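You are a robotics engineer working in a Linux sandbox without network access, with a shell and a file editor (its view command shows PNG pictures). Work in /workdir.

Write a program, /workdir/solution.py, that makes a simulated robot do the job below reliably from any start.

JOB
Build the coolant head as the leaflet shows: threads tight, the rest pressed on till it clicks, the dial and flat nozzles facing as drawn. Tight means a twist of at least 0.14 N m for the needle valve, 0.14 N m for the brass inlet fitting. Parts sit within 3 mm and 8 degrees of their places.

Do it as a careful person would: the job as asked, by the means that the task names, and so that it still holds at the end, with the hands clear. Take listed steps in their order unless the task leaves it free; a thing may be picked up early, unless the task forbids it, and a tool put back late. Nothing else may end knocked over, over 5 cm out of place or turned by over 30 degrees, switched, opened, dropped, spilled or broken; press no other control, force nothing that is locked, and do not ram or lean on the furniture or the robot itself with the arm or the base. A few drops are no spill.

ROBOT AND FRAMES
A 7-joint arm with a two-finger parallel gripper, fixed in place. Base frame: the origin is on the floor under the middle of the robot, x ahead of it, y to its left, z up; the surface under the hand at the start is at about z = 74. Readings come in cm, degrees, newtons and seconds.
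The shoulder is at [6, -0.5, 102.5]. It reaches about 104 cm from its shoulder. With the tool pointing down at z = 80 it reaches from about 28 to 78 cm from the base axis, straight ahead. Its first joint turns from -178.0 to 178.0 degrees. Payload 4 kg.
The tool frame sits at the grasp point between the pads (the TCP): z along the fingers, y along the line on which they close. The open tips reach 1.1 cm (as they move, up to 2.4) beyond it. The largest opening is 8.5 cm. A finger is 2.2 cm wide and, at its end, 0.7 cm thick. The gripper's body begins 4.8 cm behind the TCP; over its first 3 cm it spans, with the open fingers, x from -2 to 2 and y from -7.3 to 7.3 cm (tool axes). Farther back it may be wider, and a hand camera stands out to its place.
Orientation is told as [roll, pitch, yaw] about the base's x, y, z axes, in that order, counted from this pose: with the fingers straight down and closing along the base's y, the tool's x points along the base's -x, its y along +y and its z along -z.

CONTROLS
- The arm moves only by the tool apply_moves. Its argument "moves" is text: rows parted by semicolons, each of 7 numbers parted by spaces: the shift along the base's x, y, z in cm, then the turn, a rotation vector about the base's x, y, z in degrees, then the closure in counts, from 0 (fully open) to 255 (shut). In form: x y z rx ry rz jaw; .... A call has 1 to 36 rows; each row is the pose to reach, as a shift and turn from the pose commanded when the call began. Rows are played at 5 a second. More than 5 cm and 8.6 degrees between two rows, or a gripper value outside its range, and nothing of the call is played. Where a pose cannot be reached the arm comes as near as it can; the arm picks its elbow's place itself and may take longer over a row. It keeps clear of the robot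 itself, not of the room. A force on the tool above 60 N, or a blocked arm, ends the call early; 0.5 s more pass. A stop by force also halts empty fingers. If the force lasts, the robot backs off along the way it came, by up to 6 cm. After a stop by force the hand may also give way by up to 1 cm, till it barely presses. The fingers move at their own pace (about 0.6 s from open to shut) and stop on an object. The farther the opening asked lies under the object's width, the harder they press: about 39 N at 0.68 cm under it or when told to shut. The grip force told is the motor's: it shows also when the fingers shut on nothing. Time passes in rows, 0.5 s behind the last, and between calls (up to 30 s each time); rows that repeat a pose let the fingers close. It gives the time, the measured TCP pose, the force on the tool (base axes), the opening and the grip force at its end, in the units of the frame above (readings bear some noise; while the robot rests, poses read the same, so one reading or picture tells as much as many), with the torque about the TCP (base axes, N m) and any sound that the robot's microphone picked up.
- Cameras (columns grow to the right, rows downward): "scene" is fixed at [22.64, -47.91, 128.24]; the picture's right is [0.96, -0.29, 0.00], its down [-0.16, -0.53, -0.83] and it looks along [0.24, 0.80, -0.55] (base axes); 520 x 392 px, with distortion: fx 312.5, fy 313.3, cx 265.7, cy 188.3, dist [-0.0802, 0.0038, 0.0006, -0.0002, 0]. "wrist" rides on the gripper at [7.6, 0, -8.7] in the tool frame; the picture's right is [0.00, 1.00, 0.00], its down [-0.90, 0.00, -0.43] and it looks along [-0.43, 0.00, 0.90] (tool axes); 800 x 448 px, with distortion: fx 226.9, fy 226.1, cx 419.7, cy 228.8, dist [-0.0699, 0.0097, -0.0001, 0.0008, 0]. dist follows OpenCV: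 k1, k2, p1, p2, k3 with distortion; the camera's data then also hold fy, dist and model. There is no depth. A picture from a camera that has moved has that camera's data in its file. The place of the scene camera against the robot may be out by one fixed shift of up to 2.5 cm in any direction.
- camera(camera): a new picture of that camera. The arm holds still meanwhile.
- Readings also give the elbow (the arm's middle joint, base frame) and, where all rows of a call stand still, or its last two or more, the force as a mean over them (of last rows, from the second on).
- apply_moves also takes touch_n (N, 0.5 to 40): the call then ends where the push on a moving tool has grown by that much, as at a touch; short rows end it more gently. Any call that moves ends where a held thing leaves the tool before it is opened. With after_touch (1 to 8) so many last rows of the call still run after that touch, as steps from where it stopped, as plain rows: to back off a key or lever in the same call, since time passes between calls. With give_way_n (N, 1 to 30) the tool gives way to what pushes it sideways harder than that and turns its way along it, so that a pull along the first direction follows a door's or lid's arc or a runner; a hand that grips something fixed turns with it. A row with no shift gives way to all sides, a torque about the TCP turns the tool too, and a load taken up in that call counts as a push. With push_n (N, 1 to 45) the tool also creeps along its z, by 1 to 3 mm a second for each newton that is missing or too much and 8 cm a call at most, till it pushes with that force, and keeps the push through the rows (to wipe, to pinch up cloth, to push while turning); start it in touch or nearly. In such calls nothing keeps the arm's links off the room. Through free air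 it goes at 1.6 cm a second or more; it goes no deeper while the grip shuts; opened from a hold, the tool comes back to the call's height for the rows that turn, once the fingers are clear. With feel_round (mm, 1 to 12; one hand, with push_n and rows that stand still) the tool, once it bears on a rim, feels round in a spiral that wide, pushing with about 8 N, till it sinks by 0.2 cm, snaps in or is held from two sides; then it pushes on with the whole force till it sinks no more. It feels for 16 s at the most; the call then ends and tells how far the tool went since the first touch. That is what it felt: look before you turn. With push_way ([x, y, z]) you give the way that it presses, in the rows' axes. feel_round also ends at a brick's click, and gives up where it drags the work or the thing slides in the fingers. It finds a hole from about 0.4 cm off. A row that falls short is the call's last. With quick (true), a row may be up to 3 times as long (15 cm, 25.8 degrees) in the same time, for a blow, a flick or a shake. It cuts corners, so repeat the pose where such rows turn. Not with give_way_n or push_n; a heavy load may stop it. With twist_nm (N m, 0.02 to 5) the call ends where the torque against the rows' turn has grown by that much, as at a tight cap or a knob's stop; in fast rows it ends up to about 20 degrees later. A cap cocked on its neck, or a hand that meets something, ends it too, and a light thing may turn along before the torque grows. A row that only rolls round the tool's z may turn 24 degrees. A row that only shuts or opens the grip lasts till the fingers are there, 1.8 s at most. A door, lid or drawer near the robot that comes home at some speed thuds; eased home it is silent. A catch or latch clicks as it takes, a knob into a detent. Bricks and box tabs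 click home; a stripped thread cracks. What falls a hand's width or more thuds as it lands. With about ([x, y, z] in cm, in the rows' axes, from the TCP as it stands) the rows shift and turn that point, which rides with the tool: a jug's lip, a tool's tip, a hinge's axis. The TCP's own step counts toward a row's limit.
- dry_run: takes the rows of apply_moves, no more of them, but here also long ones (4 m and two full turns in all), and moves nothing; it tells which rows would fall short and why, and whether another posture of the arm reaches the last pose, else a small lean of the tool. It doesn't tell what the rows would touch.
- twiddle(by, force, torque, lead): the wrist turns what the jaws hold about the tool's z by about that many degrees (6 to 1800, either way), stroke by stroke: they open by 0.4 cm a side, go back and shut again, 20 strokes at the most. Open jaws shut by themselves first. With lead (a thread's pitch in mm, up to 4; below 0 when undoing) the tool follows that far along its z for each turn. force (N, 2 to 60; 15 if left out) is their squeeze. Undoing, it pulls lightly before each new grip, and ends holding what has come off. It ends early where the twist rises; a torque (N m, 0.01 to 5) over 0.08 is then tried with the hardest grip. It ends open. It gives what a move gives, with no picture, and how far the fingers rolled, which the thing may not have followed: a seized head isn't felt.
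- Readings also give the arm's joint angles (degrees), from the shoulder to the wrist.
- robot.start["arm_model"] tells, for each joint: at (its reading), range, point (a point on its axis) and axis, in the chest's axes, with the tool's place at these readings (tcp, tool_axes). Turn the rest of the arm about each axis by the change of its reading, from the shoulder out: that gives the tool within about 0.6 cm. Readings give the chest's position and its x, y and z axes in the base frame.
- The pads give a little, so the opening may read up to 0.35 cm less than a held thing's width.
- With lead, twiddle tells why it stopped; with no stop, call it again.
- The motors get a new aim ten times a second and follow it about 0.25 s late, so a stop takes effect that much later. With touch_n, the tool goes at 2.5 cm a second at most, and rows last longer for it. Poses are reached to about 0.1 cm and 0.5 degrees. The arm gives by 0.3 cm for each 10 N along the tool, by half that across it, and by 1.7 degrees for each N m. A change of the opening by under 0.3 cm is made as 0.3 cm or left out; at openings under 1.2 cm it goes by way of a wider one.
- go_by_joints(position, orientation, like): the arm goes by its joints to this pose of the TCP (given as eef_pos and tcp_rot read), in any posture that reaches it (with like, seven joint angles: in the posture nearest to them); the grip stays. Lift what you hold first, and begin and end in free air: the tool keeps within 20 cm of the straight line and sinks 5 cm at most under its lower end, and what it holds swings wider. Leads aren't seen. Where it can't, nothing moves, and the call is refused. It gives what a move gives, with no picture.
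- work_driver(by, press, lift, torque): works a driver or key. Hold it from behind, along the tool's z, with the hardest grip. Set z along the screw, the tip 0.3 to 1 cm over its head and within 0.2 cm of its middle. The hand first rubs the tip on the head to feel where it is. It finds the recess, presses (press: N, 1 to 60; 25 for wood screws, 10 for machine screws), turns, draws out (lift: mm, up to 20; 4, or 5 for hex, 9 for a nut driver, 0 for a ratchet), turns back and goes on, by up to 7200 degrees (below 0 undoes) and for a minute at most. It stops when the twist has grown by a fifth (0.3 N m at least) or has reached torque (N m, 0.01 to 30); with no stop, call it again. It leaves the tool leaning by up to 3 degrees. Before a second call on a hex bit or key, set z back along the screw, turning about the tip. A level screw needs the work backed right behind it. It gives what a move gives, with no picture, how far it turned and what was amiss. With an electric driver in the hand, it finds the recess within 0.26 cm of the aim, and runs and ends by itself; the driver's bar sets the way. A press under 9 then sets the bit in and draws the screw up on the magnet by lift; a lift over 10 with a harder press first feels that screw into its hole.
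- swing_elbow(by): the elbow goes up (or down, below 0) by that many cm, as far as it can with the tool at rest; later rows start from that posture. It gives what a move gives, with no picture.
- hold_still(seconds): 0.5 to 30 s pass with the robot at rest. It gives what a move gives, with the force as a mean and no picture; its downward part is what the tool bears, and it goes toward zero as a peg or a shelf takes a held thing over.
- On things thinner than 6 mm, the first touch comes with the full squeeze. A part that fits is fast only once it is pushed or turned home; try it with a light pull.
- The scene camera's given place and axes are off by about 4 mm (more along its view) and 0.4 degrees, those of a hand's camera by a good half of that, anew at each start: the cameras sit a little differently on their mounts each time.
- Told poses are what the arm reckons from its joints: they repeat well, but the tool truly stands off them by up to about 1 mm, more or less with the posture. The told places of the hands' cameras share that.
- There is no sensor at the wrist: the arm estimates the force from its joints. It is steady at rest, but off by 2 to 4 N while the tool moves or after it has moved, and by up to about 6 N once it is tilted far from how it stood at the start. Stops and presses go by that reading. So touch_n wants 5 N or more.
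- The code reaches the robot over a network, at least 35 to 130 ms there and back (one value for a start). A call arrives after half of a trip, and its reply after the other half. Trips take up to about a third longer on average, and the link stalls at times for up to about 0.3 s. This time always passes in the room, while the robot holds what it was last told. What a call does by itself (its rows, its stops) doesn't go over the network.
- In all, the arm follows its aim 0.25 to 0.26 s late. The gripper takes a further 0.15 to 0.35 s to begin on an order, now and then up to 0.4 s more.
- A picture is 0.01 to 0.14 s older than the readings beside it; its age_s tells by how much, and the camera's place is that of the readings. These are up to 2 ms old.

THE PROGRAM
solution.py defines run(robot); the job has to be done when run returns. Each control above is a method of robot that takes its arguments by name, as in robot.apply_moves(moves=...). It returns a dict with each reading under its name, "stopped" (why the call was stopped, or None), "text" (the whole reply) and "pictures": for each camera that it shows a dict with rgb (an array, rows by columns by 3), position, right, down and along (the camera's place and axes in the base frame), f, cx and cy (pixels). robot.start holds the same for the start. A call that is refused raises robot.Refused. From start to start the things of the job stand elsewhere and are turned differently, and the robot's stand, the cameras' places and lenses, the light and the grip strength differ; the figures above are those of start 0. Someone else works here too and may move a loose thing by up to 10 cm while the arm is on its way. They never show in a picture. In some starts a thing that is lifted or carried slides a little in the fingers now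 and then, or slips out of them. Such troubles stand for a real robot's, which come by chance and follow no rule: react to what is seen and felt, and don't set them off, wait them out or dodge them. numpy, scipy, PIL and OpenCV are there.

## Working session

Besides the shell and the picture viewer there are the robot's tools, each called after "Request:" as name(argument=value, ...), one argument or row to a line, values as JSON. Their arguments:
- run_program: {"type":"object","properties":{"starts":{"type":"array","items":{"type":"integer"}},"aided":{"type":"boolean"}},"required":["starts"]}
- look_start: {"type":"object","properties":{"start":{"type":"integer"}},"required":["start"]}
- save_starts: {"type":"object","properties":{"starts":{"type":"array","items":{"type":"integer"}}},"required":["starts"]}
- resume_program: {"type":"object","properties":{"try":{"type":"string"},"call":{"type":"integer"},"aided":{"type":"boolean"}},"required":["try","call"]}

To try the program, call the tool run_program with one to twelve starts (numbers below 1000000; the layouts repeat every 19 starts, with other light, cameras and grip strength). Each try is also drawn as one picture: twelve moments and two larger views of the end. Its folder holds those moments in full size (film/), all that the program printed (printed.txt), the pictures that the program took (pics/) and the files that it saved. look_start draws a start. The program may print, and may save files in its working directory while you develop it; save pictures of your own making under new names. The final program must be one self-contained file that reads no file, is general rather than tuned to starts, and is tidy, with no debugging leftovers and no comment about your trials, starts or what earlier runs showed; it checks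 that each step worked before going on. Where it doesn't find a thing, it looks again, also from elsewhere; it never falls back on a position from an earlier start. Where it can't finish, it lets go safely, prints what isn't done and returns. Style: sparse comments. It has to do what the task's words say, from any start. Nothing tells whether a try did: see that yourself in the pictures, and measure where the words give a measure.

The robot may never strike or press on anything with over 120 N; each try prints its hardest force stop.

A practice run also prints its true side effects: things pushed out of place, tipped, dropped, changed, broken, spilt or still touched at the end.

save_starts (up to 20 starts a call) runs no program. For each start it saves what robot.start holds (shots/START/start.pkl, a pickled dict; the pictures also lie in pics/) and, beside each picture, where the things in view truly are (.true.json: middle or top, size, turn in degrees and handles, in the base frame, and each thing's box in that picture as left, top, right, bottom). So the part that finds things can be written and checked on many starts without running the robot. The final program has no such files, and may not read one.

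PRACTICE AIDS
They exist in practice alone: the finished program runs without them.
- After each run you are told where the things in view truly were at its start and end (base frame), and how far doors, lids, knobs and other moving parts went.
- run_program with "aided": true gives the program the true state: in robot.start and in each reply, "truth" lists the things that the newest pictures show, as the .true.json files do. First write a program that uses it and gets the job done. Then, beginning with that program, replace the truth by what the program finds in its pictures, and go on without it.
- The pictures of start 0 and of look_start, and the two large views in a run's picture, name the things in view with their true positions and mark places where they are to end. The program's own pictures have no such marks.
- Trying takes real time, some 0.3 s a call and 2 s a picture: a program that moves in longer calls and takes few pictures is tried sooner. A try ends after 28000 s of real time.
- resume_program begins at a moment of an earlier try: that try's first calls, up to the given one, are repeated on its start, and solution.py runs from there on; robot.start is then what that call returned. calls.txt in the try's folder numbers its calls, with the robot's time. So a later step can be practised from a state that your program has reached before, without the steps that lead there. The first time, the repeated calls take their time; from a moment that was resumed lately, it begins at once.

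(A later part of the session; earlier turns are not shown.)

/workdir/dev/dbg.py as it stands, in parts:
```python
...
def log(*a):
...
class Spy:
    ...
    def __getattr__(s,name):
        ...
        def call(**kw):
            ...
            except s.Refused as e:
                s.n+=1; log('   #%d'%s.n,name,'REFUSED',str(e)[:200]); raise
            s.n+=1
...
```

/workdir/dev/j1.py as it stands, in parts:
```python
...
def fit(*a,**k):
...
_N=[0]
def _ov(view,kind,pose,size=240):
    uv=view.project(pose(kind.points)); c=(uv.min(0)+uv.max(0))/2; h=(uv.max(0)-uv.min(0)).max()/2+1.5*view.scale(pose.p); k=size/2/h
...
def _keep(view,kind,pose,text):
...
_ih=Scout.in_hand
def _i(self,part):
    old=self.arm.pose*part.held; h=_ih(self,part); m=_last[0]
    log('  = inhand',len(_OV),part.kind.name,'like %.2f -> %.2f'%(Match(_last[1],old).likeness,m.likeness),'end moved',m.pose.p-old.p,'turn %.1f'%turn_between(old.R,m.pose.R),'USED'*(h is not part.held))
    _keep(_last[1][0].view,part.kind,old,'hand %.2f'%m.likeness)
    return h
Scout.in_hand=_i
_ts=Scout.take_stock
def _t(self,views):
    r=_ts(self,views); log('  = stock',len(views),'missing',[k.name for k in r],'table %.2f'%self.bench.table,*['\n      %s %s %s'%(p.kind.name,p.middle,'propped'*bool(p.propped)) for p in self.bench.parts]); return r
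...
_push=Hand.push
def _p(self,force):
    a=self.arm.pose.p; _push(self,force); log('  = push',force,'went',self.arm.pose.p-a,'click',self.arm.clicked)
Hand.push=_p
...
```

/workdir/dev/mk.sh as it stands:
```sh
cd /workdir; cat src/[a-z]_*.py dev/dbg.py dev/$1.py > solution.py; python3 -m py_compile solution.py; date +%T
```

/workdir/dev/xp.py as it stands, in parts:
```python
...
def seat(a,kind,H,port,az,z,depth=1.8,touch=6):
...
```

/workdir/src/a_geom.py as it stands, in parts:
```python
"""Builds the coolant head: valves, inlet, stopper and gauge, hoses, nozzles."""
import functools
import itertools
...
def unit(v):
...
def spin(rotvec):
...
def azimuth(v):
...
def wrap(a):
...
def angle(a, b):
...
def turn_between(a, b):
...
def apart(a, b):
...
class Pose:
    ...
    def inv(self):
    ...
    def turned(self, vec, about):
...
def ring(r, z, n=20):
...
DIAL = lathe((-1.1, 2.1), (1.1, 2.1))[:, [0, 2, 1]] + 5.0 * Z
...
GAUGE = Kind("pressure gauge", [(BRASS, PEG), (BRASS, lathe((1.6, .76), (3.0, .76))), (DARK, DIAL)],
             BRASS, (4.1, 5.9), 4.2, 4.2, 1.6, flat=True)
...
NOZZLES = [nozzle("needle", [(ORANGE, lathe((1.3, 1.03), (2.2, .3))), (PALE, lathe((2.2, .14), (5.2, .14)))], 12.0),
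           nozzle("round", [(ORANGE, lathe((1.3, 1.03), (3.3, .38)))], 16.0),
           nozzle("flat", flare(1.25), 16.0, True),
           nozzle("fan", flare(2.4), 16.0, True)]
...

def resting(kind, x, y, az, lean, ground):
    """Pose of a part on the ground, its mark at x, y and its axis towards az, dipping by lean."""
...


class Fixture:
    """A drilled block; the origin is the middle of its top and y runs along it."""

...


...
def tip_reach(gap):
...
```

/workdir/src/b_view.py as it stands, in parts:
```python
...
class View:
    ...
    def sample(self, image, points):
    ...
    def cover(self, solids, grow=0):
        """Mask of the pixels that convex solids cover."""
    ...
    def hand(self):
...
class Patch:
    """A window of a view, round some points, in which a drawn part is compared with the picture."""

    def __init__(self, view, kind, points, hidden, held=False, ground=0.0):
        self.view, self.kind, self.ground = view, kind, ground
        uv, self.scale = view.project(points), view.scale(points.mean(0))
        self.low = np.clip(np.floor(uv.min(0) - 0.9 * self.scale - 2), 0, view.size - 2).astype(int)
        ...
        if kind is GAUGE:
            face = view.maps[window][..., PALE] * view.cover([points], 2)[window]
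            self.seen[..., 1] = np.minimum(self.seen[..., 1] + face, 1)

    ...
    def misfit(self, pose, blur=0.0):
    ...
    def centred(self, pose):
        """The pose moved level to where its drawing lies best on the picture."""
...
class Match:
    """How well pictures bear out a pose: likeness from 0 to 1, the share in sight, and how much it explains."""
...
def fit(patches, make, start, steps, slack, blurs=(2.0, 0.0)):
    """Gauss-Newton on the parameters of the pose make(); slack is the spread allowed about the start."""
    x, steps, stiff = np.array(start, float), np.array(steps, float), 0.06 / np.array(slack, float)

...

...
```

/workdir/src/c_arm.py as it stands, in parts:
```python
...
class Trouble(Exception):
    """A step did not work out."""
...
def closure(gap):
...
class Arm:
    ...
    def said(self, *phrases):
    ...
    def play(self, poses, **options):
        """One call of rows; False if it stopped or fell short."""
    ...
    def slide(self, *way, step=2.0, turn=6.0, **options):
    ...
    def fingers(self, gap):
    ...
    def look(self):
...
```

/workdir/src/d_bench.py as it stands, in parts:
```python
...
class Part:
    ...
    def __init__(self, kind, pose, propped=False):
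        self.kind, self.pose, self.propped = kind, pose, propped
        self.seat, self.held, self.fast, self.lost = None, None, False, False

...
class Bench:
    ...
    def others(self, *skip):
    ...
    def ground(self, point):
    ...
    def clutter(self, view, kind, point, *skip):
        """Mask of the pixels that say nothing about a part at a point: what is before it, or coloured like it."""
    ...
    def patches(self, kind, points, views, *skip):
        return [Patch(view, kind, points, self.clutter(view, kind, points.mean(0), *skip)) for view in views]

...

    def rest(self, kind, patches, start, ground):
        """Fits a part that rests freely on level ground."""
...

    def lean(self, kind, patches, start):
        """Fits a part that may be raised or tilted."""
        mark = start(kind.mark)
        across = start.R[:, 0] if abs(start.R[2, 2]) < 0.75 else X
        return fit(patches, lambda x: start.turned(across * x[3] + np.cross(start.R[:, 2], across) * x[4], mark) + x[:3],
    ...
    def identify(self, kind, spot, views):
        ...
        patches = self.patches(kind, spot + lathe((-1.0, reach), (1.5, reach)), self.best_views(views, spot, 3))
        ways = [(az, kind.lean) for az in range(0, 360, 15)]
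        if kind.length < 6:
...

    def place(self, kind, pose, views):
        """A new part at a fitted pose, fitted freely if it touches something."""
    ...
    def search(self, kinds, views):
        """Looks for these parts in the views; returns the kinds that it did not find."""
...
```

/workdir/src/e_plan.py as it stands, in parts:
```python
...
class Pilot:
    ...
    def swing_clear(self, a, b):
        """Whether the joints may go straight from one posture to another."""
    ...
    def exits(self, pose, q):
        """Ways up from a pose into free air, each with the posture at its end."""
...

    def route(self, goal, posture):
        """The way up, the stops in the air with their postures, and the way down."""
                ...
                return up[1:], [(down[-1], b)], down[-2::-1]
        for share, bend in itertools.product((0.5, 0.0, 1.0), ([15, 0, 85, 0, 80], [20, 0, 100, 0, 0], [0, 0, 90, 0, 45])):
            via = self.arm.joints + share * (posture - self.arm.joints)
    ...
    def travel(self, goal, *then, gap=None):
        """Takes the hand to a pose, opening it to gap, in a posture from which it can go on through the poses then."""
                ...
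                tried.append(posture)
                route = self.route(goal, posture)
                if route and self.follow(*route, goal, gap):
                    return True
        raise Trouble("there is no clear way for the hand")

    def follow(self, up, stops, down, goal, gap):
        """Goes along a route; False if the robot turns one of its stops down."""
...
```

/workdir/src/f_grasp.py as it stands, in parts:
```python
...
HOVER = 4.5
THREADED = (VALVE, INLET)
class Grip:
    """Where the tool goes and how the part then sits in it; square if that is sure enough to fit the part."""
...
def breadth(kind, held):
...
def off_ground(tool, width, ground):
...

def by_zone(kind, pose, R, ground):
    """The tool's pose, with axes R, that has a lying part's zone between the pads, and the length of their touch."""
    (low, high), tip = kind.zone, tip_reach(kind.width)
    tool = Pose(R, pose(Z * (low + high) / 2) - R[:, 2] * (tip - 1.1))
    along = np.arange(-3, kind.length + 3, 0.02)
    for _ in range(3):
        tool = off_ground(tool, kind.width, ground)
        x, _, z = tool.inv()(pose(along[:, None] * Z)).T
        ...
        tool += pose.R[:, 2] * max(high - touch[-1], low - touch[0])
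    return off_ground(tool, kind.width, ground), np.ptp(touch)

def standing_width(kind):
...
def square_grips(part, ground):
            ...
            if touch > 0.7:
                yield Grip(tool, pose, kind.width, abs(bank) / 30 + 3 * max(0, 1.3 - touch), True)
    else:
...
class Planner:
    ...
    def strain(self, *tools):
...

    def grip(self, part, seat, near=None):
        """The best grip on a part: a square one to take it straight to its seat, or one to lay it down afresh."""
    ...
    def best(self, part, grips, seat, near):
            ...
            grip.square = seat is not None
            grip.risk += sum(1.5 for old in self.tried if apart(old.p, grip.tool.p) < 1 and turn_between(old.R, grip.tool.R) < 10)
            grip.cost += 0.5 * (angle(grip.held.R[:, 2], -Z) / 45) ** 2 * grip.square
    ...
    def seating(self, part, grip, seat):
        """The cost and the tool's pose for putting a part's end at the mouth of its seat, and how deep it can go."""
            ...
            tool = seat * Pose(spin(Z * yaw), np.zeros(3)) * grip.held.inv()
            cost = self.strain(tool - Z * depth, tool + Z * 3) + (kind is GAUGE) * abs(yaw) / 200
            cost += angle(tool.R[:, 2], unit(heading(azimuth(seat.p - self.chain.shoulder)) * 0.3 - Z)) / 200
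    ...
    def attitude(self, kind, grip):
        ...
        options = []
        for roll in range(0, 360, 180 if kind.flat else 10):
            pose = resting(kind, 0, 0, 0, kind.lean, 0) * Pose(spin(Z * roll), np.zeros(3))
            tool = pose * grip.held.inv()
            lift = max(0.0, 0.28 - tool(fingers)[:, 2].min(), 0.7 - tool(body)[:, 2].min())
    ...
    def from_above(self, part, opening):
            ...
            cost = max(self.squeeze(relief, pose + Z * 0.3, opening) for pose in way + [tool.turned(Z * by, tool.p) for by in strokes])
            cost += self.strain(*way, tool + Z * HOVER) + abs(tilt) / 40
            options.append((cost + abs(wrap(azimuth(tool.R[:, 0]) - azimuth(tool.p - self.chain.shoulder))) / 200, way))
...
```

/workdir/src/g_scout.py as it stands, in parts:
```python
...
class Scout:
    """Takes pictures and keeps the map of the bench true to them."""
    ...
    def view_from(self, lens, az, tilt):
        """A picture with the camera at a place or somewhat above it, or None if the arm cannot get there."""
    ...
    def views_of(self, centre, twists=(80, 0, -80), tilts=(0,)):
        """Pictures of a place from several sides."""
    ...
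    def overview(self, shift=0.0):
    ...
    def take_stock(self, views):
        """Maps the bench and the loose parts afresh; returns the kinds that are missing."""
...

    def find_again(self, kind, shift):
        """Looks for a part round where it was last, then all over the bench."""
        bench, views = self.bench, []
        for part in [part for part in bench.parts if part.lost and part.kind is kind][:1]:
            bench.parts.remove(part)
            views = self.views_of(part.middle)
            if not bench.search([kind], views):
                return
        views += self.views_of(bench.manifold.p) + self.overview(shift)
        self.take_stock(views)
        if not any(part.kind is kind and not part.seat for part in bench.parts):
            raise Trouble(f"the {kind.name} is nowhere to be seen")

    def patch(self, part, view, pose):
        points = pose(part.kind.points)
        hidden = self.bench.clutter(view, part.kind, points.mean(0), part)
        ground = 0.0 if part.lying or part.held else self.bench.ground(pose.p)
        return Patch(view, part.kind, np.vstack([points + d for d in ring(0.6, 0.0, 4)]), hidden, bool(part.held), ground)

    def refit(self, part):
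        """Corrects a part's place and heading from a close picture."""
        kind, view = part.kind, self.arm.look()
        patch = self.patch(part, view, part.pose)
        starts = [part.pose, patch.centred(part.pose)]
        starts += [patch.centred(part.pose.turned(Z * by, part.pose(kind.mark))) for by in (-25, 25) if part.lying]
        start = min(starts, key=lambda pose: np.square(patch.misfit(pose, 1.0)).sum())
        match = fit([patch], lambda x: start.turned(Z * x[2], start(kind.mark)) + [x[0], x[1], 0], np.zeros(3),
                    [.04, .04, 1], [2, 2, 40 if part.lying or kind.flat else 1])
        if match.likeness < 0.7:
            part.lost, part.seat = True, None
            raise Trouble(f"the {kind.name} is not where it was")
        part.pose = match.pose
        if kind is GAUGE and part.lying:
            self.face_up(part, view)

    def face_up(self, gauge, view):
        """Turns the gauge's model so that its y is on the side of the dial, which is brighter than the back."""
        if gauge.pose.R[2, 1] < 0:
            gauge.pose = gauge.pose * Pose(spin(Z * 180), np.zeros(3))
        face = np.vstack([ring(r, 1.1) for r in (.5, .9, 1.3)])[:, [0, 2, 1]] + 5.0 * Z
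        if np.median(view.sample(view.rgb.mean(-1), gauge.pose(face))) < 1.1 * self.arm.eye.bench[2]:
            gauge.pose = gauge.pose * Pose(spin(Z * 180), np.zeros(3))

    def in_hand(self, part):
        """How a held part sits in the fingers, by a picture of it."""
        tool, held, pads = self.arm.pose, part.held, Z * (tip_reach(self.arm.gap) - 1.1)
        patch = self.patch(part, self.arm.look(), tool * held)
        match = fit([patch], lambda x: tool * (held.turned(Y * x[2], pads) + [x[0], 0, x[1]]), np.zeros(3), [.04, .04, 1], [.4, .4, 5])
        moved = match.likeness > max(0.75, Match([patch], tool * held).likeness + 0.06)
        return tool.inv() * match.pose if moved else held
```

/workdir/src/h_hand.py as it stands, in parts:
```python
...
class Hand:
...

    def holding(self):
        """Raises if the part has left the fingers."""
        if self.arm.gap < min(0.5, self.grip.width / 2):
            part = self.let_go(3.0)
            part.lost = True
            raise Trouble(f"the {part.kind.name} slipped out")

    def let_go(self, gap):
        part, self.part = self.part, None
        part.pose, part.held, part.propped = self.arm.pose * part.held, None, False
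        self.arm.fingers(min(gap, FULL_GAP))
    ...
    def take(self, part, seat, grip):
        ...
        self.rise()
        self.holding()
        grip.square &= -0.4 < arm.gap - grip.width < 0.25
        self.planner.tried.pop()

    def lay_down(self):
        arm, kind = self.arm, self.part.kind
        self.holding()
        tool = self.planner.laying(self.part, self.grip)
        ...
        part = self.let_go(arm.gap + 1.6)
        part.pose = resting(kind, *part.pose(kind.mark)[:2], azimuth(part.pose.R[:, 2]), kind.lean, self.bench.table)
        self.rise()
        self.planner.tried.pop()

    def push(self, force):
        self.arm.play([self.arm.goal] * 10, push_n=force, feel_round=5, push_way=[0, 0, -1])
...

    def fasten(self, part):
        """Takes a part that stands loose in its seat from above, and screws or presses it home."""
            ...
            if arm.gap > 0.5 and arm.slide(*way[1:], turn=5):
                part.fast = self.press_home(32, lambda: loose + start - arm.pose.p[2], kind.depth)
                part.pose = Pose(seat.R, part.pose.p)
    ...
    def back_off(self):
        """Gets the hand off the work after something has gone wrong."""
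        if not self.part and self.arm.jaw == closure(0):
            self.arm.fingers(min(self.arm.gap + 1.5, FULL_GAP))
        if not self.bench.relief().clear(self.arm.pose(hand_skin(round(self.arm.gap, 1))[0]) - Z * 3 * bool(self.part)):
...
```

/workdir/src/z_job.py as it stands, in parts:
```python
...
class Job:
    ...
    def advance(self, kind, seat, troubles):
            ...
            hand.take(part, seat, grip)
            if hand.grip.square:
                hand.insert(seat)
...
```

```bash
cd /workdir && cat > dev/ed.py <<'EOF'
def sub(f,a,b,n=1):
    f='/workdir/'+f; s=open(f).read(); assert s.count(a)>=1,(f,a); assert n==0 or s.count(a)==1,('many',f,a); open(f,'w').write(s.replace(a,b))
def repl(f,start,end,new):
    f='/workdir/'+f; s=open(f).read(); i=s.index(start); j=s.index(end,i+1) if end else len(s); open(f,'w').write(s[:i]+new+s[j:])
EOF
python3 - <<'EOF'
exec(open('/workdir/dev/ed.py').read())
A,B,C,D,E,F,G,H,Zj=['src/'+n for n in 'a_geom.py b_view.py c_arm.py d_bench.py e_plan.py f_grasp.py g_scout.py h_hand.py z_job.py'.split()]
repl(A,'def resting(','class Fixture','''def resting(kind, x, y, az, lean, ground, roll=0.0):
    """Pose of a part on the ground, its mark at x, y and its axis towards az, dipping by lean."""
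    R = spin(Z * az) @ spin(Y * lean) @ np.array([[0.0, 0, 1], [1, 0, 0], [0, 1, 0]]) @ spin(Z * roll)
    return dropped(kind, Pose(R, np.array([x, y, 0.0]) - R @ kind.mark), ground)


def dropped(kind, pose, ground):
    return pose + Z * (ground - pose(kind.points)[:, 2].min())


def ways_to_lie(kind):
    """The lean and roll with which a part can lie; the gauge also rests on its rim and stem."""
    return [(kind.lean, 0)] + [(-18.0, 90)] * (kind is GAUGE)


''')
sub(B,'hidden, held=False, ground=0.0):','hidden, dial, held=False, ground=0.0):')
sub(B,'view.cover([points], 2)[window]','view.cover(dial, 2)[window]')
sub(B,'''compared with the picture."""
''','''compared with the picture.

    Pale pixels within the solids dial count as the gauge's; what is below ground is not drawn.
    """
''')
sub(B,'stiff = np.array(start, float), np.array(steps, float), 0.06 / np.array(slack, float)','stiff = np.array(start, float), np.array(steps, float), 0.06 / np.array(slack, float)')
sub(D,'[Patch(view, kind, points, self.clutter(view, kind, points.mean(0), *skip)) for view in views]','[Patch(view, kind, points, self.clutter(view, kind, points.mean(0), *skip), [points]) for view in views]')
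repl(D,'    def rest(self','    def lean(self','''    def rest(self, kind, patches, start):
        """Fits a part's place and heading on level ground."""
        free = abs(start.R[2, 2]) < 0.75 or kind.flat
        return fit(patches, lambda x: start.turned(Z * x[2], start(kind.mark)) + [x[0], x[1], 0], np.zeros(3),
                   [.04, .04, 1], [3, 3, 60 if free else 1])

''')
sub(D,"across = start.R[:, 0] if abs(start.R[2, 2]) < 0.75 else X","across = unit(np.cross(Z, start.R[:, 2])) if abs(start.R[2, 2]) < 0.75 else X")
repl(D,'        ways = [(az, kind.lean)','    def place(','''        ways = [(az, lean, roll) for lean, roll in ways_to_lie(kind) for az in range(0, 360, 15)]
        if kind.length < 6:
            ways += [(az, lean, 0) for lean in (-90, 90) for az in range(0, 180, 30 if kind.flat else 180)]
        starts = [patch.centred(resting(kind, *spot[:2], az, lean, spot[2] - 1.0, roll)) for patch in patches[:1] for az, lean, roll in ways]
        starts.sort(key=lambda pose: sum(np.square(patch.misfit(pose, 1.0)).sum() for patch in patches))
        starts = [pose for k, pose in enumerate(starts) if all(turn_between(pose.R, other.R) > 25 for other in starts[:k])]
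        return max((self.rest(kind, patches, start) for start in starts[:3]), key=lambda match: match.gain, default=Match([], None))

''')
repl(E,'    def route(self','        for share, bend','''    def route(self, goal, posture, detour):
        """The way up, the stops in the air with their postures, and the way down; low, high or round about."""
        ups, downs = self.exits(self.arm.pose, self.arm.joints), self.exits(goal, posture)
        pairs = sorted(itertools.product(ups, downs), key=lambda pair: len(pair[0][0] + pair[1][0]), reverse=detour == 1)
        for (up, a), (down, b) in pairs * (detour < 2):
            if self.swing_clear(a, b):
                return up[1:], [(down[-1], b)], down[-2::-1]
''')
sub(E,'''                route = self.route(goal, posture)
                if route and self.follow(*route, goal, gap):
                    return True
''','''                for detour in range(3):
                    route = self.route(goal, posture, detour)
                    if not route:
                        break
                    if self.follow(*route, goal, gap):
                        return True
''')
# grips
sub(F,'def by_zone(kind, pose, R, ground):','''def lying_width(kind, pose):
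    return standing_width(kind) if kind is GAUGE and abs(pose.R[2, 1]) < 0.5 else kind.width


def by_zone(kind, pose, R, ground):''')
sub(F,'''    (low, high), tip = kind.zone, tip_reach(kind.width)
''','''    (low, high), width = kind.zone, lying_width(kind, pose)
    tip = tip_reach(width)
''')
sub(F,'tool = off_ground(tool, kind.width, ground)','tool = off_ground(tool, width, ground)')
sub(F,'return off_ground(tool, kind.width, ground), np.ptp(touch)','return off_ground(tool, width, ground), np.ptp(touch)')
sub(F,'yield Grip(tool, pose, kind.width, abs(bank)','yield Grip(tool, pose, lying_width(kind, pose), abs(bank)')
sub(F,'''        for roll in range(0, 360, 180 if kind.flat else 10):
            pose = resting(kind, 0, 0, 0, kind.lean, 0) * Pose(spin(Z * roll), np.zeros(3))
''','''        for (lean, roll), more in itertools.product(ways_to_lie(kind), range(0, 360, 180 if kind.flat else 10)):
            pose = resting(kind, 0, 0, 0, lean, 0, roll + more)
''')
sub(F,"grip.risk += sum(1.5 for old in self.tried if apart(old.p, grip.tool.p) < 1 and turn_between(old.R, grip.tool.R) < 10)","grip.risk += 1.5 * self.failures(grip.tool)")
sub(F,'''    def grip(self, part, seat, near=None):''','''    def failures(self, tool):
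        return sum(apart(old.p, tool.p) < 1 and turn_between(old.R, tool.R) < 10 for old in self.tried)

    def grip(self, part, seat, near=None):''')
sub(F,"cost = self.strain(tool - Z * depth, tool + Z * 3) + (kind is GAUGE) * abs(yaw) / 200","cost = self.strain(tool - Z * depth, tool + Z * 3) + (kind is GAUGE) * abs(yaw) / 200 + self.failures(tool)")
sub(F,"cost += self.strain(*way, tool + Z * HOVER) + abs(tilt) / 40","cost += self.strain(*way, tool + Z * HOVER) + abs(tilt) / 40 + self.failures(tool)")
repl(G,'    def patch(self','zzzz' and None,'''    def patch(self, part, view, pose):
        kind, standing = part.kind, not part.lying and not part.held
        points = pose(kind.points)
        return Patch(view, kind, np.vstack([points + d for d in ring(0.6, 0.0, 4)]), self.bench.clutter(view, kind, points.mean(0), part),
                     [pose(DIAL)] * (not standing), bool(part.held), self.bench.ground(pose.p) if standing else 0.0)

    def refit(self, part):
        """Corrects a part's place and heading from a close picture."""
        kind, view = part.kind, self.arm.look()
        patch = self.patch(part, view, part.pose)
        starts = [part.pose, patch.centred(part.pose)]
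        starts += [patch.centred(part.pose.turned(Z * by, part.pose(kind.mark))) for by in (-25, 25) if part.lying]
        match = self.bench.rest(kind, [patch], min(starts, key=lambda pose: np.square(patch.misfit(pose, 1.0)).sum()))
        if match.likeness < (0.7 if part.propped or part.seat or part.fresh else 0.86):
            part.lost, part.seat = True, None
            raise Trouble(f"the {kind.name} is not where it was")
        part.pose = match.pose
        if kind is GAUGE and abs(part.pose.R[2, 1]) > 0.7:
            up = np.sign(part.pose.R[2, 1])
            self.flip(part, (self.brightness(part, view, up) > 1.1) != (up > 0))

    def brightness(self, gauge, view, side):
        """How bright one of the gauge's faces is against the bench."""
        face = np.vstack([ring(r, 1.1 * side) for r in (.5, .9, 1.3)])[:, [0, 2, 1]] + 5.0 * Z
        return np.median(view.sample(view.rgb.mean(-1), gauge.pose(face))) / self.arm.eye.bench[2]

    def flip(self, gauge, wrong):
        gauge.pose = gauge.pose * Pose(spin(Z * 180 * wrong), np.zeros(3))

    def find_dial(self, gauge):
        """Looks at both faces of the standing gauge, so that its model has y on the side of the dial."""
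        seen = []
        for side in (1, -1):
            lens = gauge.pose(5.0 * Z + 13 * side * Y) + 16 * Z
            out, across = azimuth(lens - self.bench.shoulder), azimuth(gauge.pose.R[:, 0])
            views = (self.view_from(lens, az, 20) for az in sorted((across, across + 180), key=lambda az: abs(wrap(az - out))))
            view = next((view for view in views if view), None)
            seen.append(self.brightness(gauge, view, side) if view else 0.5)
        self.flip(gauge, seen[0] < seen[1])

    def in_hand(self, part):
        """How a held part sits in the fingers. The camera sees it move sideways and lengthways, but not towards itself."""
        kind, tool, held = part.kind, self.arm.pose, part.held
        axis = held.R[:, 2]
        pads = held.p + axis * ((Z * (tip_reach(self.arm.gap) - 1.1) - held.p) @ axis)
        patch = self.patch(part, self.arm.look(), tool * held)

        def sits(x):
            return held.turned(np.cross(axis, Y) * x[0], pads) + Y * x[1] + axis * x[2]

        match = fit([patch], lambda x: tool * sits(x), np.zeros(3), [1, .04, .04], [3 if kind is GAUGE else 1, .02, .1])
        if match.likeness < 0.7:
            raise Trouble(f"the {kind.name} has shifted in the fingers")
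        slid = (match.pose(held.inv()(pads)) - tool(pads)) @ tool.R @ axis
        return tool.inv() * match.pose - axis * slid * (abs(slid) < 0.25)
''')
sub(D,'self.seat, self.held, self.fast, self.lost = None, None, False, False','self.seat, self.held, self.fast, self.lost, self.fresh = None, None, False, False, False')
sub(G,'''            if not bench.search([kind], views):
                return
''','''            if not bench.search([kind], views):
                bench.parts[-1].fresh = True
                return
''')
repl(H,'    def holding(self','    def let_go','''    def holding(self):
        """Raises if the part has left the fingers."""
        if abs(self.arm.gap - self.grip.width) > 0.5:
            self.arm.play([self.arm.goal] * 3)
        if self.arm.gap < 0.4:
            part = self.let_go(3.0)
            part.lost = True
            raise Trouble(f"the {part.kind.name} slipped out")

''')
sub(H,'''        self.holding()
        grip.square &= -0.4 < arm.gap - grip.width < 0.25
        self.planner.tried.pop()
''','''        self.holding()
        if self.as_planned():
            self.planner.tried.pop()

    def as_planned(self):
        return -0.4 < self.arm.gap - self.grip.width < 0.25
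''')
sub(H,'''        part.pose = resting(kind, *part.pose(kind.mark)[:2], azimuth(part.pose.R[:, 2]), kind.lean, self.bench.table)
''','''        part.pose, part.fresh = dropped(kind, part.pose, self.bench.table), False
''')
repl(H,'    def push(self','    def fasten(','''    def push(self, force, **options):
        self.arm.play([self.arm.goal] * 12, push_n=force, push_way=[0, 0, -1], **options)

    def over_seat(self, seat):
        """Brings the held part's end just over the mouth of its seat; returns how deep it can go from there."""
        arm, part, grip = self.arm, self.part, self.grip
        _, tool, depth = self.planner.seating(part, grip, seat)
        for _ in range(3):
            if not tool:
                break
            self.planner.tried.append(tool)
            self.pilot.travel(tool + Z * 2.5, tool - Z * depth)
            self.holding()
            if not self.as_planned():
                break
            self.planner.tried.pop()
            part.held = grip.held = self.scout.in_hand(part)
            pose = arm.pose * part.held
            upright = Pose(spin(Z * azimuth(pose.R[:, 0])), seat.p + Z * 0.6) * part.held.inv()
            if angle(pose.R[:, 2], Z) > 6 or abs(pose.p[2] - seat.p[2] - 2.5) > 0.5:
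                _, tool, depth = self.planner.seating(part, grip, seat)
            elif arm.slide(upright, step=0.5, touch_n=8):
                arm.slide(arm.goal + (seat.p + Z * 0.4 - (arm.pose * part.held).p))
                return depth
        raise Trouble(f"the {part.kind.name} cannot be put in as it is held")

    def insert(self, seat):
        arm, part, kind = self.arm, self.part, self.part.kind
        depth = self.over_seat(seat)
        loose = 0.0 if kind in NOZZLES else min(depth, 0.75 if kind in THREADED else 1.3)

        def sunk():
            self.holding()
            return seat.p[2] - (arm.pose * part.held).p[2]

        arm.clicked = False
        arm.slide(arm.goal - Z * (0.4 + depth), step=0.2, touch_n=6)
        if loose and sunk() < loose - 0.25:
            self.push(10, feel_round=5)
        inside = sunk() > 0.6 * loose - 0.4 * (not loose)
        if inside and depth == kind.depth and kind not in (*THREADED, GAUGE):
            inside = part.fast = self.press_home(kind, sunk)
        if not inside:
            raise Trouble(f"the {kind.name} did not go into its seat")
        pose = Pose(spin(Z * azimuth((arm.pose * part.held).R[:, 0])), seat.p - Z * (depth if part.fast else sunk()))
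        self.let_go(breadth(kind, part.held) + 1.2)
        part.pose, part.seat = pose, seat
        self.rise()
        if kind is GAUGE:
            self.scout.find_dial(part)

    def press_home(self, kind, sunk):
        """Presses till the part clicks; without a click it has to be deep enough and to stand a light pull."""
        arm, force = self.arm, 20 if kind in NOZZLES else 30
        for more, options in ((0, {}), (0, {"feel_round": 5}), (12, {})):
            if not arm.clicked:
                self.push(force + more, **options)
        if arm.clicked or sunk() < kind.depth - 0.3:
            return arm.clicked
        start = arm.goal
        resists = not arm.slide(start + Z * 0.8, step=0.1, touch_n=6)
        arm.slide(start, step=0.2, touch_n=20)
        return resists

''')
sub(H,'self.press_home(32, lambda: loose + start - arm.pose.p[2], kind.depth)','self.press_home(kind, lambda: loose + start - arm.pose.p[2])')
sub(H,'''        if not self.part and self.arm.jaw == closure(0):
''','''        if self.part:
            with contextlib.suppress(Trouble):
                self.holding()
        elif self.arm.jaw == closure(0):
''')
sub(A,'import functools','import contextlib\nimport functools')
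sub(Zj,'if hand.grip.square:','if hand.grip.square and hand.as_planned():')
s=open('/workdir/dev/j1.py').read()
s=s.replace('''    old=self.arm.pose*part.held; h=_ih(self,part); m=_last[0]
    log('  = inhand',len(_OV),part.kind.name,'like %.2f -> %.2f'%(Match(_last[1],old).likeness,m.likeness),'end moved',m.pose.p-old.p,'turn %.1f'%turn_between(old.R,m.pose.R),'USED'*(h is not part.held))
    _keep(_last[1][0].view,part.kind,old,'hand %.2f'%m.likeness)
    return h
''','''    old=self.arm.pose*part.held
    try: return _ih(self,part)
    finally:
        m=_last[0]; d=m.pose.p-old.p
        log('  = inhand',len(_OV),part.kind.name,'like %.2f -> %.2f'%(Match(_last[1],old).likeness,m.likeness),'lat %.2f ax %.2f'%(d@self.arm.pose.R[:,1],d[2]),'turn %.1f'%turn_between(old.R,m.pose.R))
        _keep(_last[1][0].view,part.kind,m.pose,'hand %.2f'%m.likeness)
''')
s=s.replace('''def _p(self,force):
    a=self.arm.pose.p; _push(self,force); log('  = push',force,'went',self.arm.pose.p-a,'click',self.arm.clicked)''','''def _p(self,force,**o):
    a=self.arm.pose.p; _push(self,force,**o); d=self.arm.pose.p-a; y=self.arm.pose.R[:,1]
    log('  = push',force,'feel'*len(o),'lat %.2f rad %.2f dz %.2f'%(d@y,d@np.cross(y,Z),d[2]),'CLICK'*self.arm.clicked,'held'*self.arm.said('held from two'),'Fz',self.arm.reply['contact_force'][2],
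        'sunk %.2f'%(_SEAT[0].p[2]-(self.arm.pose*self.part.held).p[2]) if self.part else '')
_SEAT=[None]; _os=Hand.over_seat
def _o(self,seat): _SEAT[0]=seat; return _os(self,seat)
Hand.over_seat=_o
_lg=Hand.let_go
def _l(self,gap):
    e=(self.arm.pose*self.part.held).p
    if _SEAT[0] and apart(e,_SEAT[0].p)<1.5: log('  = letgo end',e-_SEAT[0].p)
    return _lg(self,gap)
Hand.let_go=_l
_br=Scout.brightness
def _b(self,g,v,side):
    r=_br(self,g,v,side); log('  = bright',side,'%.2f'%r); return r
Scout.brightness=_b''')
s=s.replace("size=240","size=160").replace("240","160").replace("1920","1600").replace("+7)//8","+9)//10").replace("k//8","k//10").replace("k%8","k%10")
open('/workdir/dev/j1.py','w').write(s)
sub('dev/dbg.py',"name,'REFUSED',str(e)[:200])","name,'REFUSED',str(e)[:200],np.array(kw.get('position',0)),np.round(kw.get('like',0)))")
EOF
cat > dev/lg.sh <<'EOF'
# usage: lg.sh RUNDIR [from] [to] : condensed log
grep -E "^>|^!!|^  =|left the tool|crack|thud|REFUSED|twidd|Error|out of reach" /workdir/runs/$1/log.txt | sed -E 's/ q( -?[0-9]+){7}//; s/the commanded pose.*//; s/ cpu [0-9]+//; s/\{[^}]*\}//; s/ t [0-9.]+ / /; s/the twist at the wrist rose.*/TIGHT/; s/fingers rolled/roll/; s/ F [-0-9. ]+gap/ gap/; s/it found no way there; nothing moved//; s/ mid \[[^]]*\]//; s/needle valve/valve/; s/ +/ /g' | grep -v "^> insert\|^> back_off\|roll: 9[0-9][0-9].0 strokes: 6$" | sed -n "${2:-1},${3:-999}p" | cut -c1-${4:-150}
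EOF
sh dev/mk.sh j1; OMP_NUM_THREADS=1 python3 tmp/d1.py 19 26
```

```text
18:19:01
19 fix 3 miss [] rms [0.15 0.05 0.08] [] t 2 1 13
26 fix 3 miss [] rms [0.09 0.08 0.05] ['needle valve [ 0.05  0.05 -0.03] propped', 'pressure gauge [ 0.01  0.08 -0.09] propped', 'inlet fitting [0.06 0.05 0.01] propped'] t 1 1 14
```

```bash
cd /workdir && python3 - <<'EOF'
exec(open('/workdir/dev/ed.py').read())
G='src/g_scout.py'
sub(G,"(0.7 if part.propped or part.seat or part.fresh else 0.86)","(0.86 if part.lying and not (part.propped or part.fresh) else 0.7)")
repl(G,'    def find_again(','    def patch(','''    def find_again(self, kind, shift):
        """Looks for a part round where it was last, then all over the bench."""
        bench, views = self.bench, []
        for part in [part for part in bench.parts if part.lost and part.kind is kind][:1]:
            bench.parts.remove(part)
            views = self.views_of(part.middle)
        if not views or bench.search([kind], views):
            self.take_stock(views + self.views_of(bench.manifold.p) + self.overview(shift))
        found = [part for part in bench.others() if part.kind is kind and not part.seat]
        if not found:
            raise Trouble(f"the {kind.name} is nowhere to be seen")
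        for part in found:
            part.fresh = True

''')
EOF
sh dev/mk.sh j1
```

```text
18:20:01
```

Request:
run_program(
  starts=[38,39,40,41,42,43],
)

```text
start 38: the program ran to its end; ended at 1560 s after 541 calls; force stops 0; side effects: none; picture: runs/020_start38/film.png
truly, at the start (base frame, cm): needle valve middle [46.4, 34.4, 75.1], turned -153.0 degrees; needle valve middle [49.1, 22.6, 75.1], turned -143.0 degrees; needle valve middle [67.4, 28.3, 75.1], turned -86.0 degrees; needle valve middle [67.1, 20.2, 75.1], turned 118.0 degrees; brass inlet fitting middle [69.7, 36.9, 75.2], turned -151.0 degrees; black stopper middle [65.8, 13.6, 75.0], turned 24.0 degrees; pressure gauge middle [43.0, 16.0, 75.1], turned 87.0 degrees; stub coolant hose middle [53.4, -13.3, 75.0], turned -111.0 degrees; short coolant hose middle [68.3, -1.6, 79.6], turned -90.0 degrees; medium coolant hose middle [68.4, -16.0, 81.1], turned -90.0 degrees; long coolant hose middle [68.4, -6.4, 82.5], turned -90.0 degrees; needle nozzle middle [62.0, -25.1, 74.7], turned 77.0 degrees; round nozzle middle [45.1, 1.6, 74.9], turned -97.0 degrees; flat nozzle middle [42.3, -8.6, 74.8], turned -61.0 degrees; fan nozzle middle [68.9, -23.3, 74.8], turned -7.0 degrees; hose block middle [68.4, -6.4, 75.2], turned -90.0 degrees
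truly, at the end (base frame, cm): needle valve middle [54.2, 22.7, 78.3], turned -108.0 degrees; needle valve middle [54.2, 11.9, 78.3], turned -122.0 degrees; needle valve middle [54.2, 28.1, 78.3], turned -130.0 degrees; needle valve middle [54.2, 17.3, 78.3], turned -136.0 degrees; brass inlet fitting middle [56.5, 33.5, 78.8], turned 150.0 degrees; black stopper middle [54.2, 6.5, 77.4], turned -124.0 degrees; pressure gauge middle [58.8, 6.5, 79.4], turned -90.0 degrees; stub coolant hose middle [58.8, 28.1, 79.2], turned -59.0 degrees; short coolant hose middle [58.8, 22.7, 80.7], turned 18.0 degrees; medium coolant hose middle [58.8, 17.3, 82.1], turned -75.0 degrees; long coolant hose middle [58.8, 11.9, 83.6], turned 107.0 degrees; needle nozzle middle [41.1, 33.3, 74.7], turned -12.0 degrees; round nozzle middle [45.1, 1.6, 74.9], turned -97.0 degrees; flat nozzle middle [42.3, -8.6, 74.8], turned -61.0 degrees; fan nozzle middle [68.9, -23.3, 74.8], turned -7.0 degrees; hose block middle [68.3, -6.4, 75.2], turned -90.0 degrees
trying again: the needle nozzle has shifted in the fingers
trying again: the needle nozzle has shifted in the fingers
trying again: the needle nozzle has shifted in the fingers
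trying again: the needle nozzle has shifted in the fingers
trying again: the needle nozzle has shifted in the fingers
trying again: the needle nozzle has shifted in the fingers
trying again: the needle nozzle has shifted in the fingers
trying again: the needle nozzle has shifted in the fingers
trying again: the needle nozzle has shifted in the fingers
giving up: the needle nozzle could not be fitted
not done: needle nozzle, round nozzle, flat nozzle, fan nozzle

start 39: the program ran to its end; ended at 1846 s after 623 calls; force stops 0; side effects: none; picture: runs/020_start39/film.png
truly, at the start (base frame, cm): needle valve middle [46.8, 39.7, 75.1], turned -103.0 degrees; needle valve middle [64.5, 63.3, 75.1], turned 110.0 degrees; needle valve middle [45.9, 59.7, 75.1], turned 160.0 degrees; needle valve middle [69.0, 31.7, 75.1], turned -84.0 degrees; brass inlet fitting middle [58.1, 59.7, 75.2], turned 166.0 degrees; black stopper middle [39.7, 31.8, 75.0], turned -163.0 degrees; pressure gauge middle [63.1, 33.3, 75.1], turned -53.0 degrees; stub coolant hose middle [66.8, 11.1, 75.0], turned -20.0 degrees; short coolant hose middle [60.8, -1.0, 79.6], turned -97.0 degrees; medium coolant hose middle [58.9, -15.3, 81.1], turned -97.0 degrees; long coolant hose middle [60.1, -5.8, 82.5], turned -97.0 degrees; needle nozzle middle [69.8, 1.7, 74.7], turned -39.0 degrees; round nozzle middle [44.3, -29.2, 74.9], turned -25.0 degrees; flat nozzle middle [58.2, 25.3, 74.8], turned 29.0 degrees; fan nozzle middle [58.4, -27.9, 74.8], turned 47.0 degrees; hose block middle [60.1, -5.8, 75.2], turned -97.0 degrees
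truly, at the end (base frame, cm): needle valve middle [49.2, 28.1, 78.3], turned -130.0 degrees; needle valve middle [49.2, 17.3, 78.3], turned -93.0 degrees; needle valve middle [49.2, 22.7, 78.3], turned -92.0 degrees; needle valve middle [49.2, 11.9, 78.3], turned -117.0 degrees; brass inlet fitting middle [51.5, 33.5, 78.8], turned -122.0 degrees; black stopper middle [49.2, 6.5, 77.4], turned -109.0 degrees; pressure gauge middle [53.8, 6.5, 79.4], turned -90.0 degrees; stub coolant hose middle [53.8, 28.1, 79.2], turned -111.0 degrees; short coolant hose middle [53.8, 22.7, 80.7], turned 8.0 degrees; medium coolant hose middle [53.8, 17.3, 82.1], turned 96.0 degrees; long coolant hose middle [53.8, 11.9, 83.6], turned 97.0 degrees; needle nozzle middle [36.2, 29.2, 74.7], turned -107.0 degrees; round nozzle middle [44.3, -29.2, 74.9], turned -25.0 degrees; flat nozzle middle [33.7, 40.7, 74.8], turned -105.0 degrees; fan nozzle middle [58.4, -27.9, 74.8], turned 47.0 degrees; hose block middle [60.1, -5.8, 75.2], turned -97.0 degrees
trying again: the needle nozzle has shifted in the fingers
trying again: the needle nozzle has shifted in the fingers
trying again: the needle nozzle has shifted in the fingers
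trying again: the needle nozzle has shifted in the fingers
trying again: the hand was stopped on its way
trying again: there is no clear way for the hand
trying again: there is no clear way for the hand
trying again: the hand was stopped on its way
trying again: the needle nozzle has shifted in the fingers
giving up: the needle nozzle could not be fitted
not done: needle nozzle, round nozzle, flat nozzle, fan nozzle

start 40: the program ran to its end; ended at 1795 s after 639 calls; force stops 0; side effects: none; picture: runs/020_start40/film.png
truly, at the start (base frame, cm): needle valve middle [73.8, 14.8, 75.1], turned -78.0 degrees; needle valve middle [61.0, 19.1, 75.3], turned 103.0 degrees; needle valve middle [52.3, 39.9, 75.1], turned 71.0 degrees; needle valve middle [69.0, 39.8, 75.1], turned 135.0 degrees; brass inlet fitting middle [69.2, 33.6, 75.2], turned 71.0 degrees; black stopper middle [69.8, 4.5, 75.0], turned -89.0 degrees; pressure gauge middle [74.8, -32.5, 75.1], turned -79.0 degrees; stub coolant hose middle [71.8, -22.1, 75.0], turned 70.0 degrees; short coolant hose middle [65.3, -15.7, 79.6], turned -97.0 degrees; medium coolant hose middle [63.6, -30.0, 81.1], turned -97.0 degrees; long coolant hose middle [64.7, -20.5, 82.5], turned -97.0 degrees; needle nozzle middle [52.4, -43.0, 74.7], turned -142.0 degrees; round nozzle middle [41.9, -15.0, 74.9], turned 91.0 degrees; flat nozzle middle [64.5, 0.0, 74.8], turned 139.0 degrees; fan nozzle middle [42.2, -36.2, 74.8], turned 103.0 degrees
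truly, at the end (base frame, cm): needle valve middle [54.2, 2.7, 78.3], turned -120.0 degrees; needle valve middle [54.2, -8.1, 78.3], turned -78.0 degrees; needle valve middle [54.2, 8.1, 78.3], turned 162.0 degrees; needle valve middle [54.2, -2.7, 78.3], turned -145.0 degrees; brass inlet fitting middle [56.5, 13.5, 78.8], turned -135.0 degrees; black stopper middle [54.2, -13.5, 77.4], turned -167.0 degrees; pressure gauge middle [58.8, -13.5, 79.4], turned -90.0 degrees; stub coolant hose middle [58.8, 8.1, 79.2], turned -108.0 degrees; short coolant hose middle [58.8, 2.7, 80.7], turned -7.0 degrees; medium coolant hose middle [58.8, -2.7, 82.1], turned 84.0 degrees; long coolant hose middle [58.8, -8.1, 83.6], turned -111.0 degrees; needle nozzle middle [43.8, 30.1, 74.7], turned -24.0 degrees; round nozzle middle [41.9, -15.0, 74.9], turned 91.0 degrees; flat nozzle middle [64.5, 0.0, 74.8], turned 139.0 degrees; fan nozzle middle [42.2, -36.2, 74.8], turned 103.0 degrees; hose block middle [64.7, -20.5, 75.2], turned -97.0 degrees
trying again: there is no clear way for the hand
trying again: the needle valve has left its seat
trying again: the needle nozzle has shifted in the fingers
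trying again: the needle nozzle has shifted in the fingers
trying again: the needle nozzle has shifted in the fingers
trying again: the needle nozzle has shifted in the fingers
trying again: the needle nozzle has shifted in the fingers
trying again: the needle nozzle has shifted in the fingers
trying again: the needle nozzle has shifted in the fingers
trying again: the needle nozzle has shifted in the fingers
trying again: the needle nozzle has shifted in the fingers
giving up: the needle nozzle could not be fitted
not done: needle nozzle, round nozzle, flat nozzle, fan nozzle

start 41: the program ran to its end; ended at 1871 s after 632 calls; force stops 0; side effects: none; picture: runs/020_start41/film.png
truly, at the start (base frame, cm): needle valve middle [67.3, 25.2, 75.1], turned 58.0 degrees; needle valve middle [51.5, 24.4, 75.1], turned 121.0 degrees; needle valve middle [76.0, 6.5, 75.1], turned 63.0 degrees; needle valve middle [52.8, 40.1, 75.1], turned 24.0 degrees; brass inlet fitting middle [76.9, 14.8, 75.2], turned 12.0 degrees; pressure gauge middle [80.0, -11.1, 75.1], turned -148.0 degrees; stub coolant hose middle [63.1, -13.9, 75.0], turned -96.0 degrees; short coolant hose middle [72.0, -10.2, 79.6], turned -90.0 degrees; medium coolant hose middle [72.0, -24.6, 81.1], turned -90.0 degrees; long coolant hose middle [72.0, -15.0, 82.5], turned -90.0 degrees; needle nozzle middle [81.1, -29.0, 74.7], turned 177.0 degrees; round nozzle middle [52.2, -32.1, 74.9], turned -83.0 degrees; flat nozzle middle [51.5, 4.0, 74.8], turned -151.0 degrees; fan nozzle middle [64.2, -32.4, 74.8], turned 115.0 degrees; valve block middle [66.0, 39.5, 75.2], turned -90.0 degrees
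truly, at the end (base frame, cm): needle valve middle [59.2, 1.9, 78.3], turned -130.0 degrees; needle valve middle [59.2, 12.7, 78.3], turned -165.0 degrees; needle valve middle [59.2, 7.3, 78.3], turned -132.0 degrees; needle valve middle [59.2, 18.1, 78.3], turned -152.0 degrees; brass inlet fitting middle [61.5, 23.5, 78.8], turned -124.0 degrees; black stopper middle [59.2, -3.5, 77.4], turned -174.0 degrees; pressure gauge middle [63.8, -3.5, 79.4], turned -89.0 degrees; stub coolant hose middle [63.8, 18.1, 79.2], turned -44.0 degrees; short coolant hose middle [63.8, 12.7, 80.7], turned 0.0 degrees; medium coolant hose middle [63.8, 7.3, 82.1], turned -15.0 degrees; long coolant hose middle [63.8, 1.9, 83.6], turned 90.0 degrees; needle nozzle middle [46.9, 27.1, 74.7], turned -153.0 degrees; round nozzle middle [52.2, -32.1, 74.9], turned -83.0 degrees; flat nozzle middle [51.5, 4.0, 74.8], turned -151.0 degrees; fan nozzle middle [64.2, -32.4, 74.8], turned 115.0 degrees; hose block middle [72.0, -15.0, 75.2], turned -90.0 degrees
trying again: there is no clear way for the hand
trying again: there is no clear way for the hand
trying again: there is no clear way for the hand
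trying again: there is no clear way for the hand
trying again: there is no clear way for the hand
trying again: there is no clear way for the hand
trying again: the needle valve did not go into its seat
trying again: the stub hose did not go into its seat
trying again: the needle nozzle has shifted in the fingers
trying again: the needle nozzle has shifted in the fingers
trying again: the needle nozzle has shifted in the fingers
trying again: the needle nozzle has shifted in the fingers
trying again: the needle nozzle has shifted in the fingers
trying again: the needle nozzle has shifted in the fingers
trying again: the needle nozzle has shifted in the fingers
trying again: the needle nozzle has shifted in the fingers
trying again: the needle nozzle has shifted in the fingers
giving up: the needle nozzle could not be fitted
not done: needle nozzle, round nozzle, flat nozzle, fan nozzle

start 42: the program ran to its end; ended at 1774 s after 595 calls; force stops 0; side effects: none; picture: runs/020_start42/film.png
truly, at the start (base frame, cm): needle valve middle [46.7, 36.7, 75.1], turned 133.0 degrees; needle valve middle [47.1, 31.4, 75.1], turned 166.0 degrees; needle valve middle [59.2, 46.4, 75.1], turned -171.0 degrees; needle valve middle [48.6, 21.3, 75.1], turned 11.0 degrees; brass inlet fitting middle [72.4, 17.7, 75.2], turned 18.0 degrees; black stopper middle [66.9, 49.0, 75.0], turned -84.0 degrees; pressure gauge middle [63.6, -30.3, 75.1], turned -162.0 degrees; stub coolant hose middle [45.1, -14.4, 75.0], turned -77.0 degrees; short coolant hose middle [65.9, -5.5, 79.6], turned -102.0 degrees; medium coolant hose middle [62.8, -19.5, 81.1], turned -102.0 degrees; long coolant hose middle [64.8, -10.1, 82.5], turned -102.0 degrees;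 needle nozzle middle [53.7, -32.0, 74.7], turned 119.0 degrees; round nozzle middle [51.8, -42.8, 74.9], turned -166.0 degrees; flat nozzle middle [73.8, 7.3, 74.8], turned 103.0 degrees; fan nozzle middle [44.0, -32.5, 74.8], turned -156.0 degrees; hose block middle [64.8, -10.1, 75.2], turned -102.0 degrees
truly, at the end (base frame, cm): needle valve middle [54.2, 2.3, 78.3], turned -128.0 degrees; needle valve middle [54.2, 7.7, 78.3], turned -134.0 degrees; needle valve middle [54.2, -3.1, 78.3], turned -145.0 degrees; needle valve middle [54.2, 13.1, 78.3], turned -120.0 degrees; brass inlet fitting middle [56.5, 18.5, 78.8], turned 150.0 degrees; black stopper middle [54.2, -8.5, 77.4], turned 126.0 degrees; pressure gauge middle [58.8, -8.5, 79.4], turned -90.0 degrees; stub coolant hose middle [58.8, 13.1, 79.2], turned -56.0 degrees; short coolant hose middle [58.8, 7.7, 80.7], turned -12.0 degrees; medium coolant hose middle [58.8, 2.3, 82.1], turned 83.0 degrees; long coolant hose middle [58.8, -3.1, 83.6], turned 79.0 degrees; needle nozzle middle [44.2, 33.2, 74.7], turned -121.0 degrees; round nozzle middle [51.8, -42.8, 74.9], turned -166.0 degrees; flat nozzle middle [73.8, 7.3, 74.8], turned 103.0 degrees; fan nozzle middle [44.0, -32.5, 74.8], turned -156.0 degrees; hose block middle [64.8, -10.1, 75.2], turned -102.0 degrees
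trying again: the inlet fitting is not where it was
trying again: the stopper is not where it was
trying again: the needle nozzle has shifted in the fingers
trying again: the needle nozzle has shifted in the fingers
trying again: the needle nozzle has shifted in the fingers
trying again: the needle nozzle has shifted in the fingers
trying again: the needle nozzle has shifted in the fingers
trying again: the needle nozzle has shifted in the fingers
trying again: the needle nozzle has shifted in the fingers
trying again: the needle nozzle has shifted in the fingers
trying again: the needle nozzle has shifted in the fingers
giving up: the needle nozzle could not be fitted
not done: needle nozzle, round nozzle, flat nozzle, fan nozzle

start 43: the program ran to its end; ended at 267 s after 136 calls; force stops 0; side effects: ch valve3 is still touched; picture: runs/020_start43/film.png
truly, at the start (base frame, cm): needle valve middle [52.8, 53.0, 75.1], turned 128.0 degrees; needle valve middle [47.1, 34.6, 75.1], turned -79.0 degrees; needle valve middle [71.1, 34.0, 75.1], turned 129.0 degrees; needle valve middle [46.3, 23.0, 75.1], turned -50.0 degrees; brass inlet fitting middle [68.9, 11.0, 75.2], turned -119.0 degrees; pressure gauge middle [49.2, 15.0, 75.1], turned 0.0 degrees; stub coolant hose middle [50.8, 2.6, 75.0], turned 83.0 degrees; short coolant hose middle [74.1, -11.5, 79.6], turned -91.0 degrees; medium coolant hose middle [73.9, -25.9, 81.1], turned -91.0 degrees; long coolant hose middle [74.0, -16.3, 82.5], turned -91.0 degrees; needle nozzle middle [63.8, -13.9, 74.7], turned -79.0 degrees; round nozzle middle [64.5, -1.3, 74.9], turned -5.0 degrees; flat nozzle middle [37.9, -8.3, 74.8], turned 50.0 degrees; fan nozzle middle [37.1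, -21.6, 74.8], turned -130.0 degrees; valve block middle [61.0, 39.5, 75.2], turned -90.0 degrees
truly, at the end (base frame, cm): needle valve middle [52.8, 53.0, 75.1], turned 128.0 degrees; needle valve middle [54.2, 18.1, 78.3], turned -174.0 degrees; needle valve middle [71.1, 34.0, 75.1], turned 129.0 degrees; needle valve middle [46.1, 22.8, 102.5], turned -46.0 degrees; brass inlet fitting middle [68.9, 11.0, 75.2], turned -119.0 degrees; black stopper middle [60.0, 51.2, 75.0], turned 20.0 degrees; pressure gauge middle [49.2, 15.0, 75.1], turned 0.0 degrees; stub coolant hose middle [50.8, 2.6, 75.0], turned 83.0 degrees; short coolant hose middle [74.1, -11.5, 79.6], turned -91.0 degrees; medium coolant hose middle [73.9, -25.9, 81.1], turned -91.0 degrees; long coolant hose middle [74.0, -16.3, 82.5], turned -91.0 degrees; needle nozzle middle [63.8, -13.9, 74.7], turned -79.0 degrees; round nozzle middle [64.5, -1.3, 74.9], turned -5.0 degrees; flat nozzle middle [37.9, -8.3, 74.8], turned 50.0 degrees; fan nozzle middle [37.1, -21.6, 74.8], turned -130.0 degrees; valve block middle [61.0, 39.5, 75.2], turned -90.0 degrees
trying again: there is no clear way for the hand
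trying again: there is no clear way for the hand
trying again: there is no clear way for the hand
trying again: there is no clear way for the hand
trying again: there is no clear way for the hand
trying again: there is no clear way for the hand
trying again: there is no clear way for the hand
trying again: there is no clear way for the hand
trying again: there is no clear way for the hand
giving up: the needle valve could not be fitted
trying again: there is no clear way for the hand
not done: needle valve, needle valve, needle valve, inlet fitting, stopper, pressure gauge, stub hose, short hose, medium hose, long hose, needle nozzle, round nozzle, flat nozzle, fan nozzle
```

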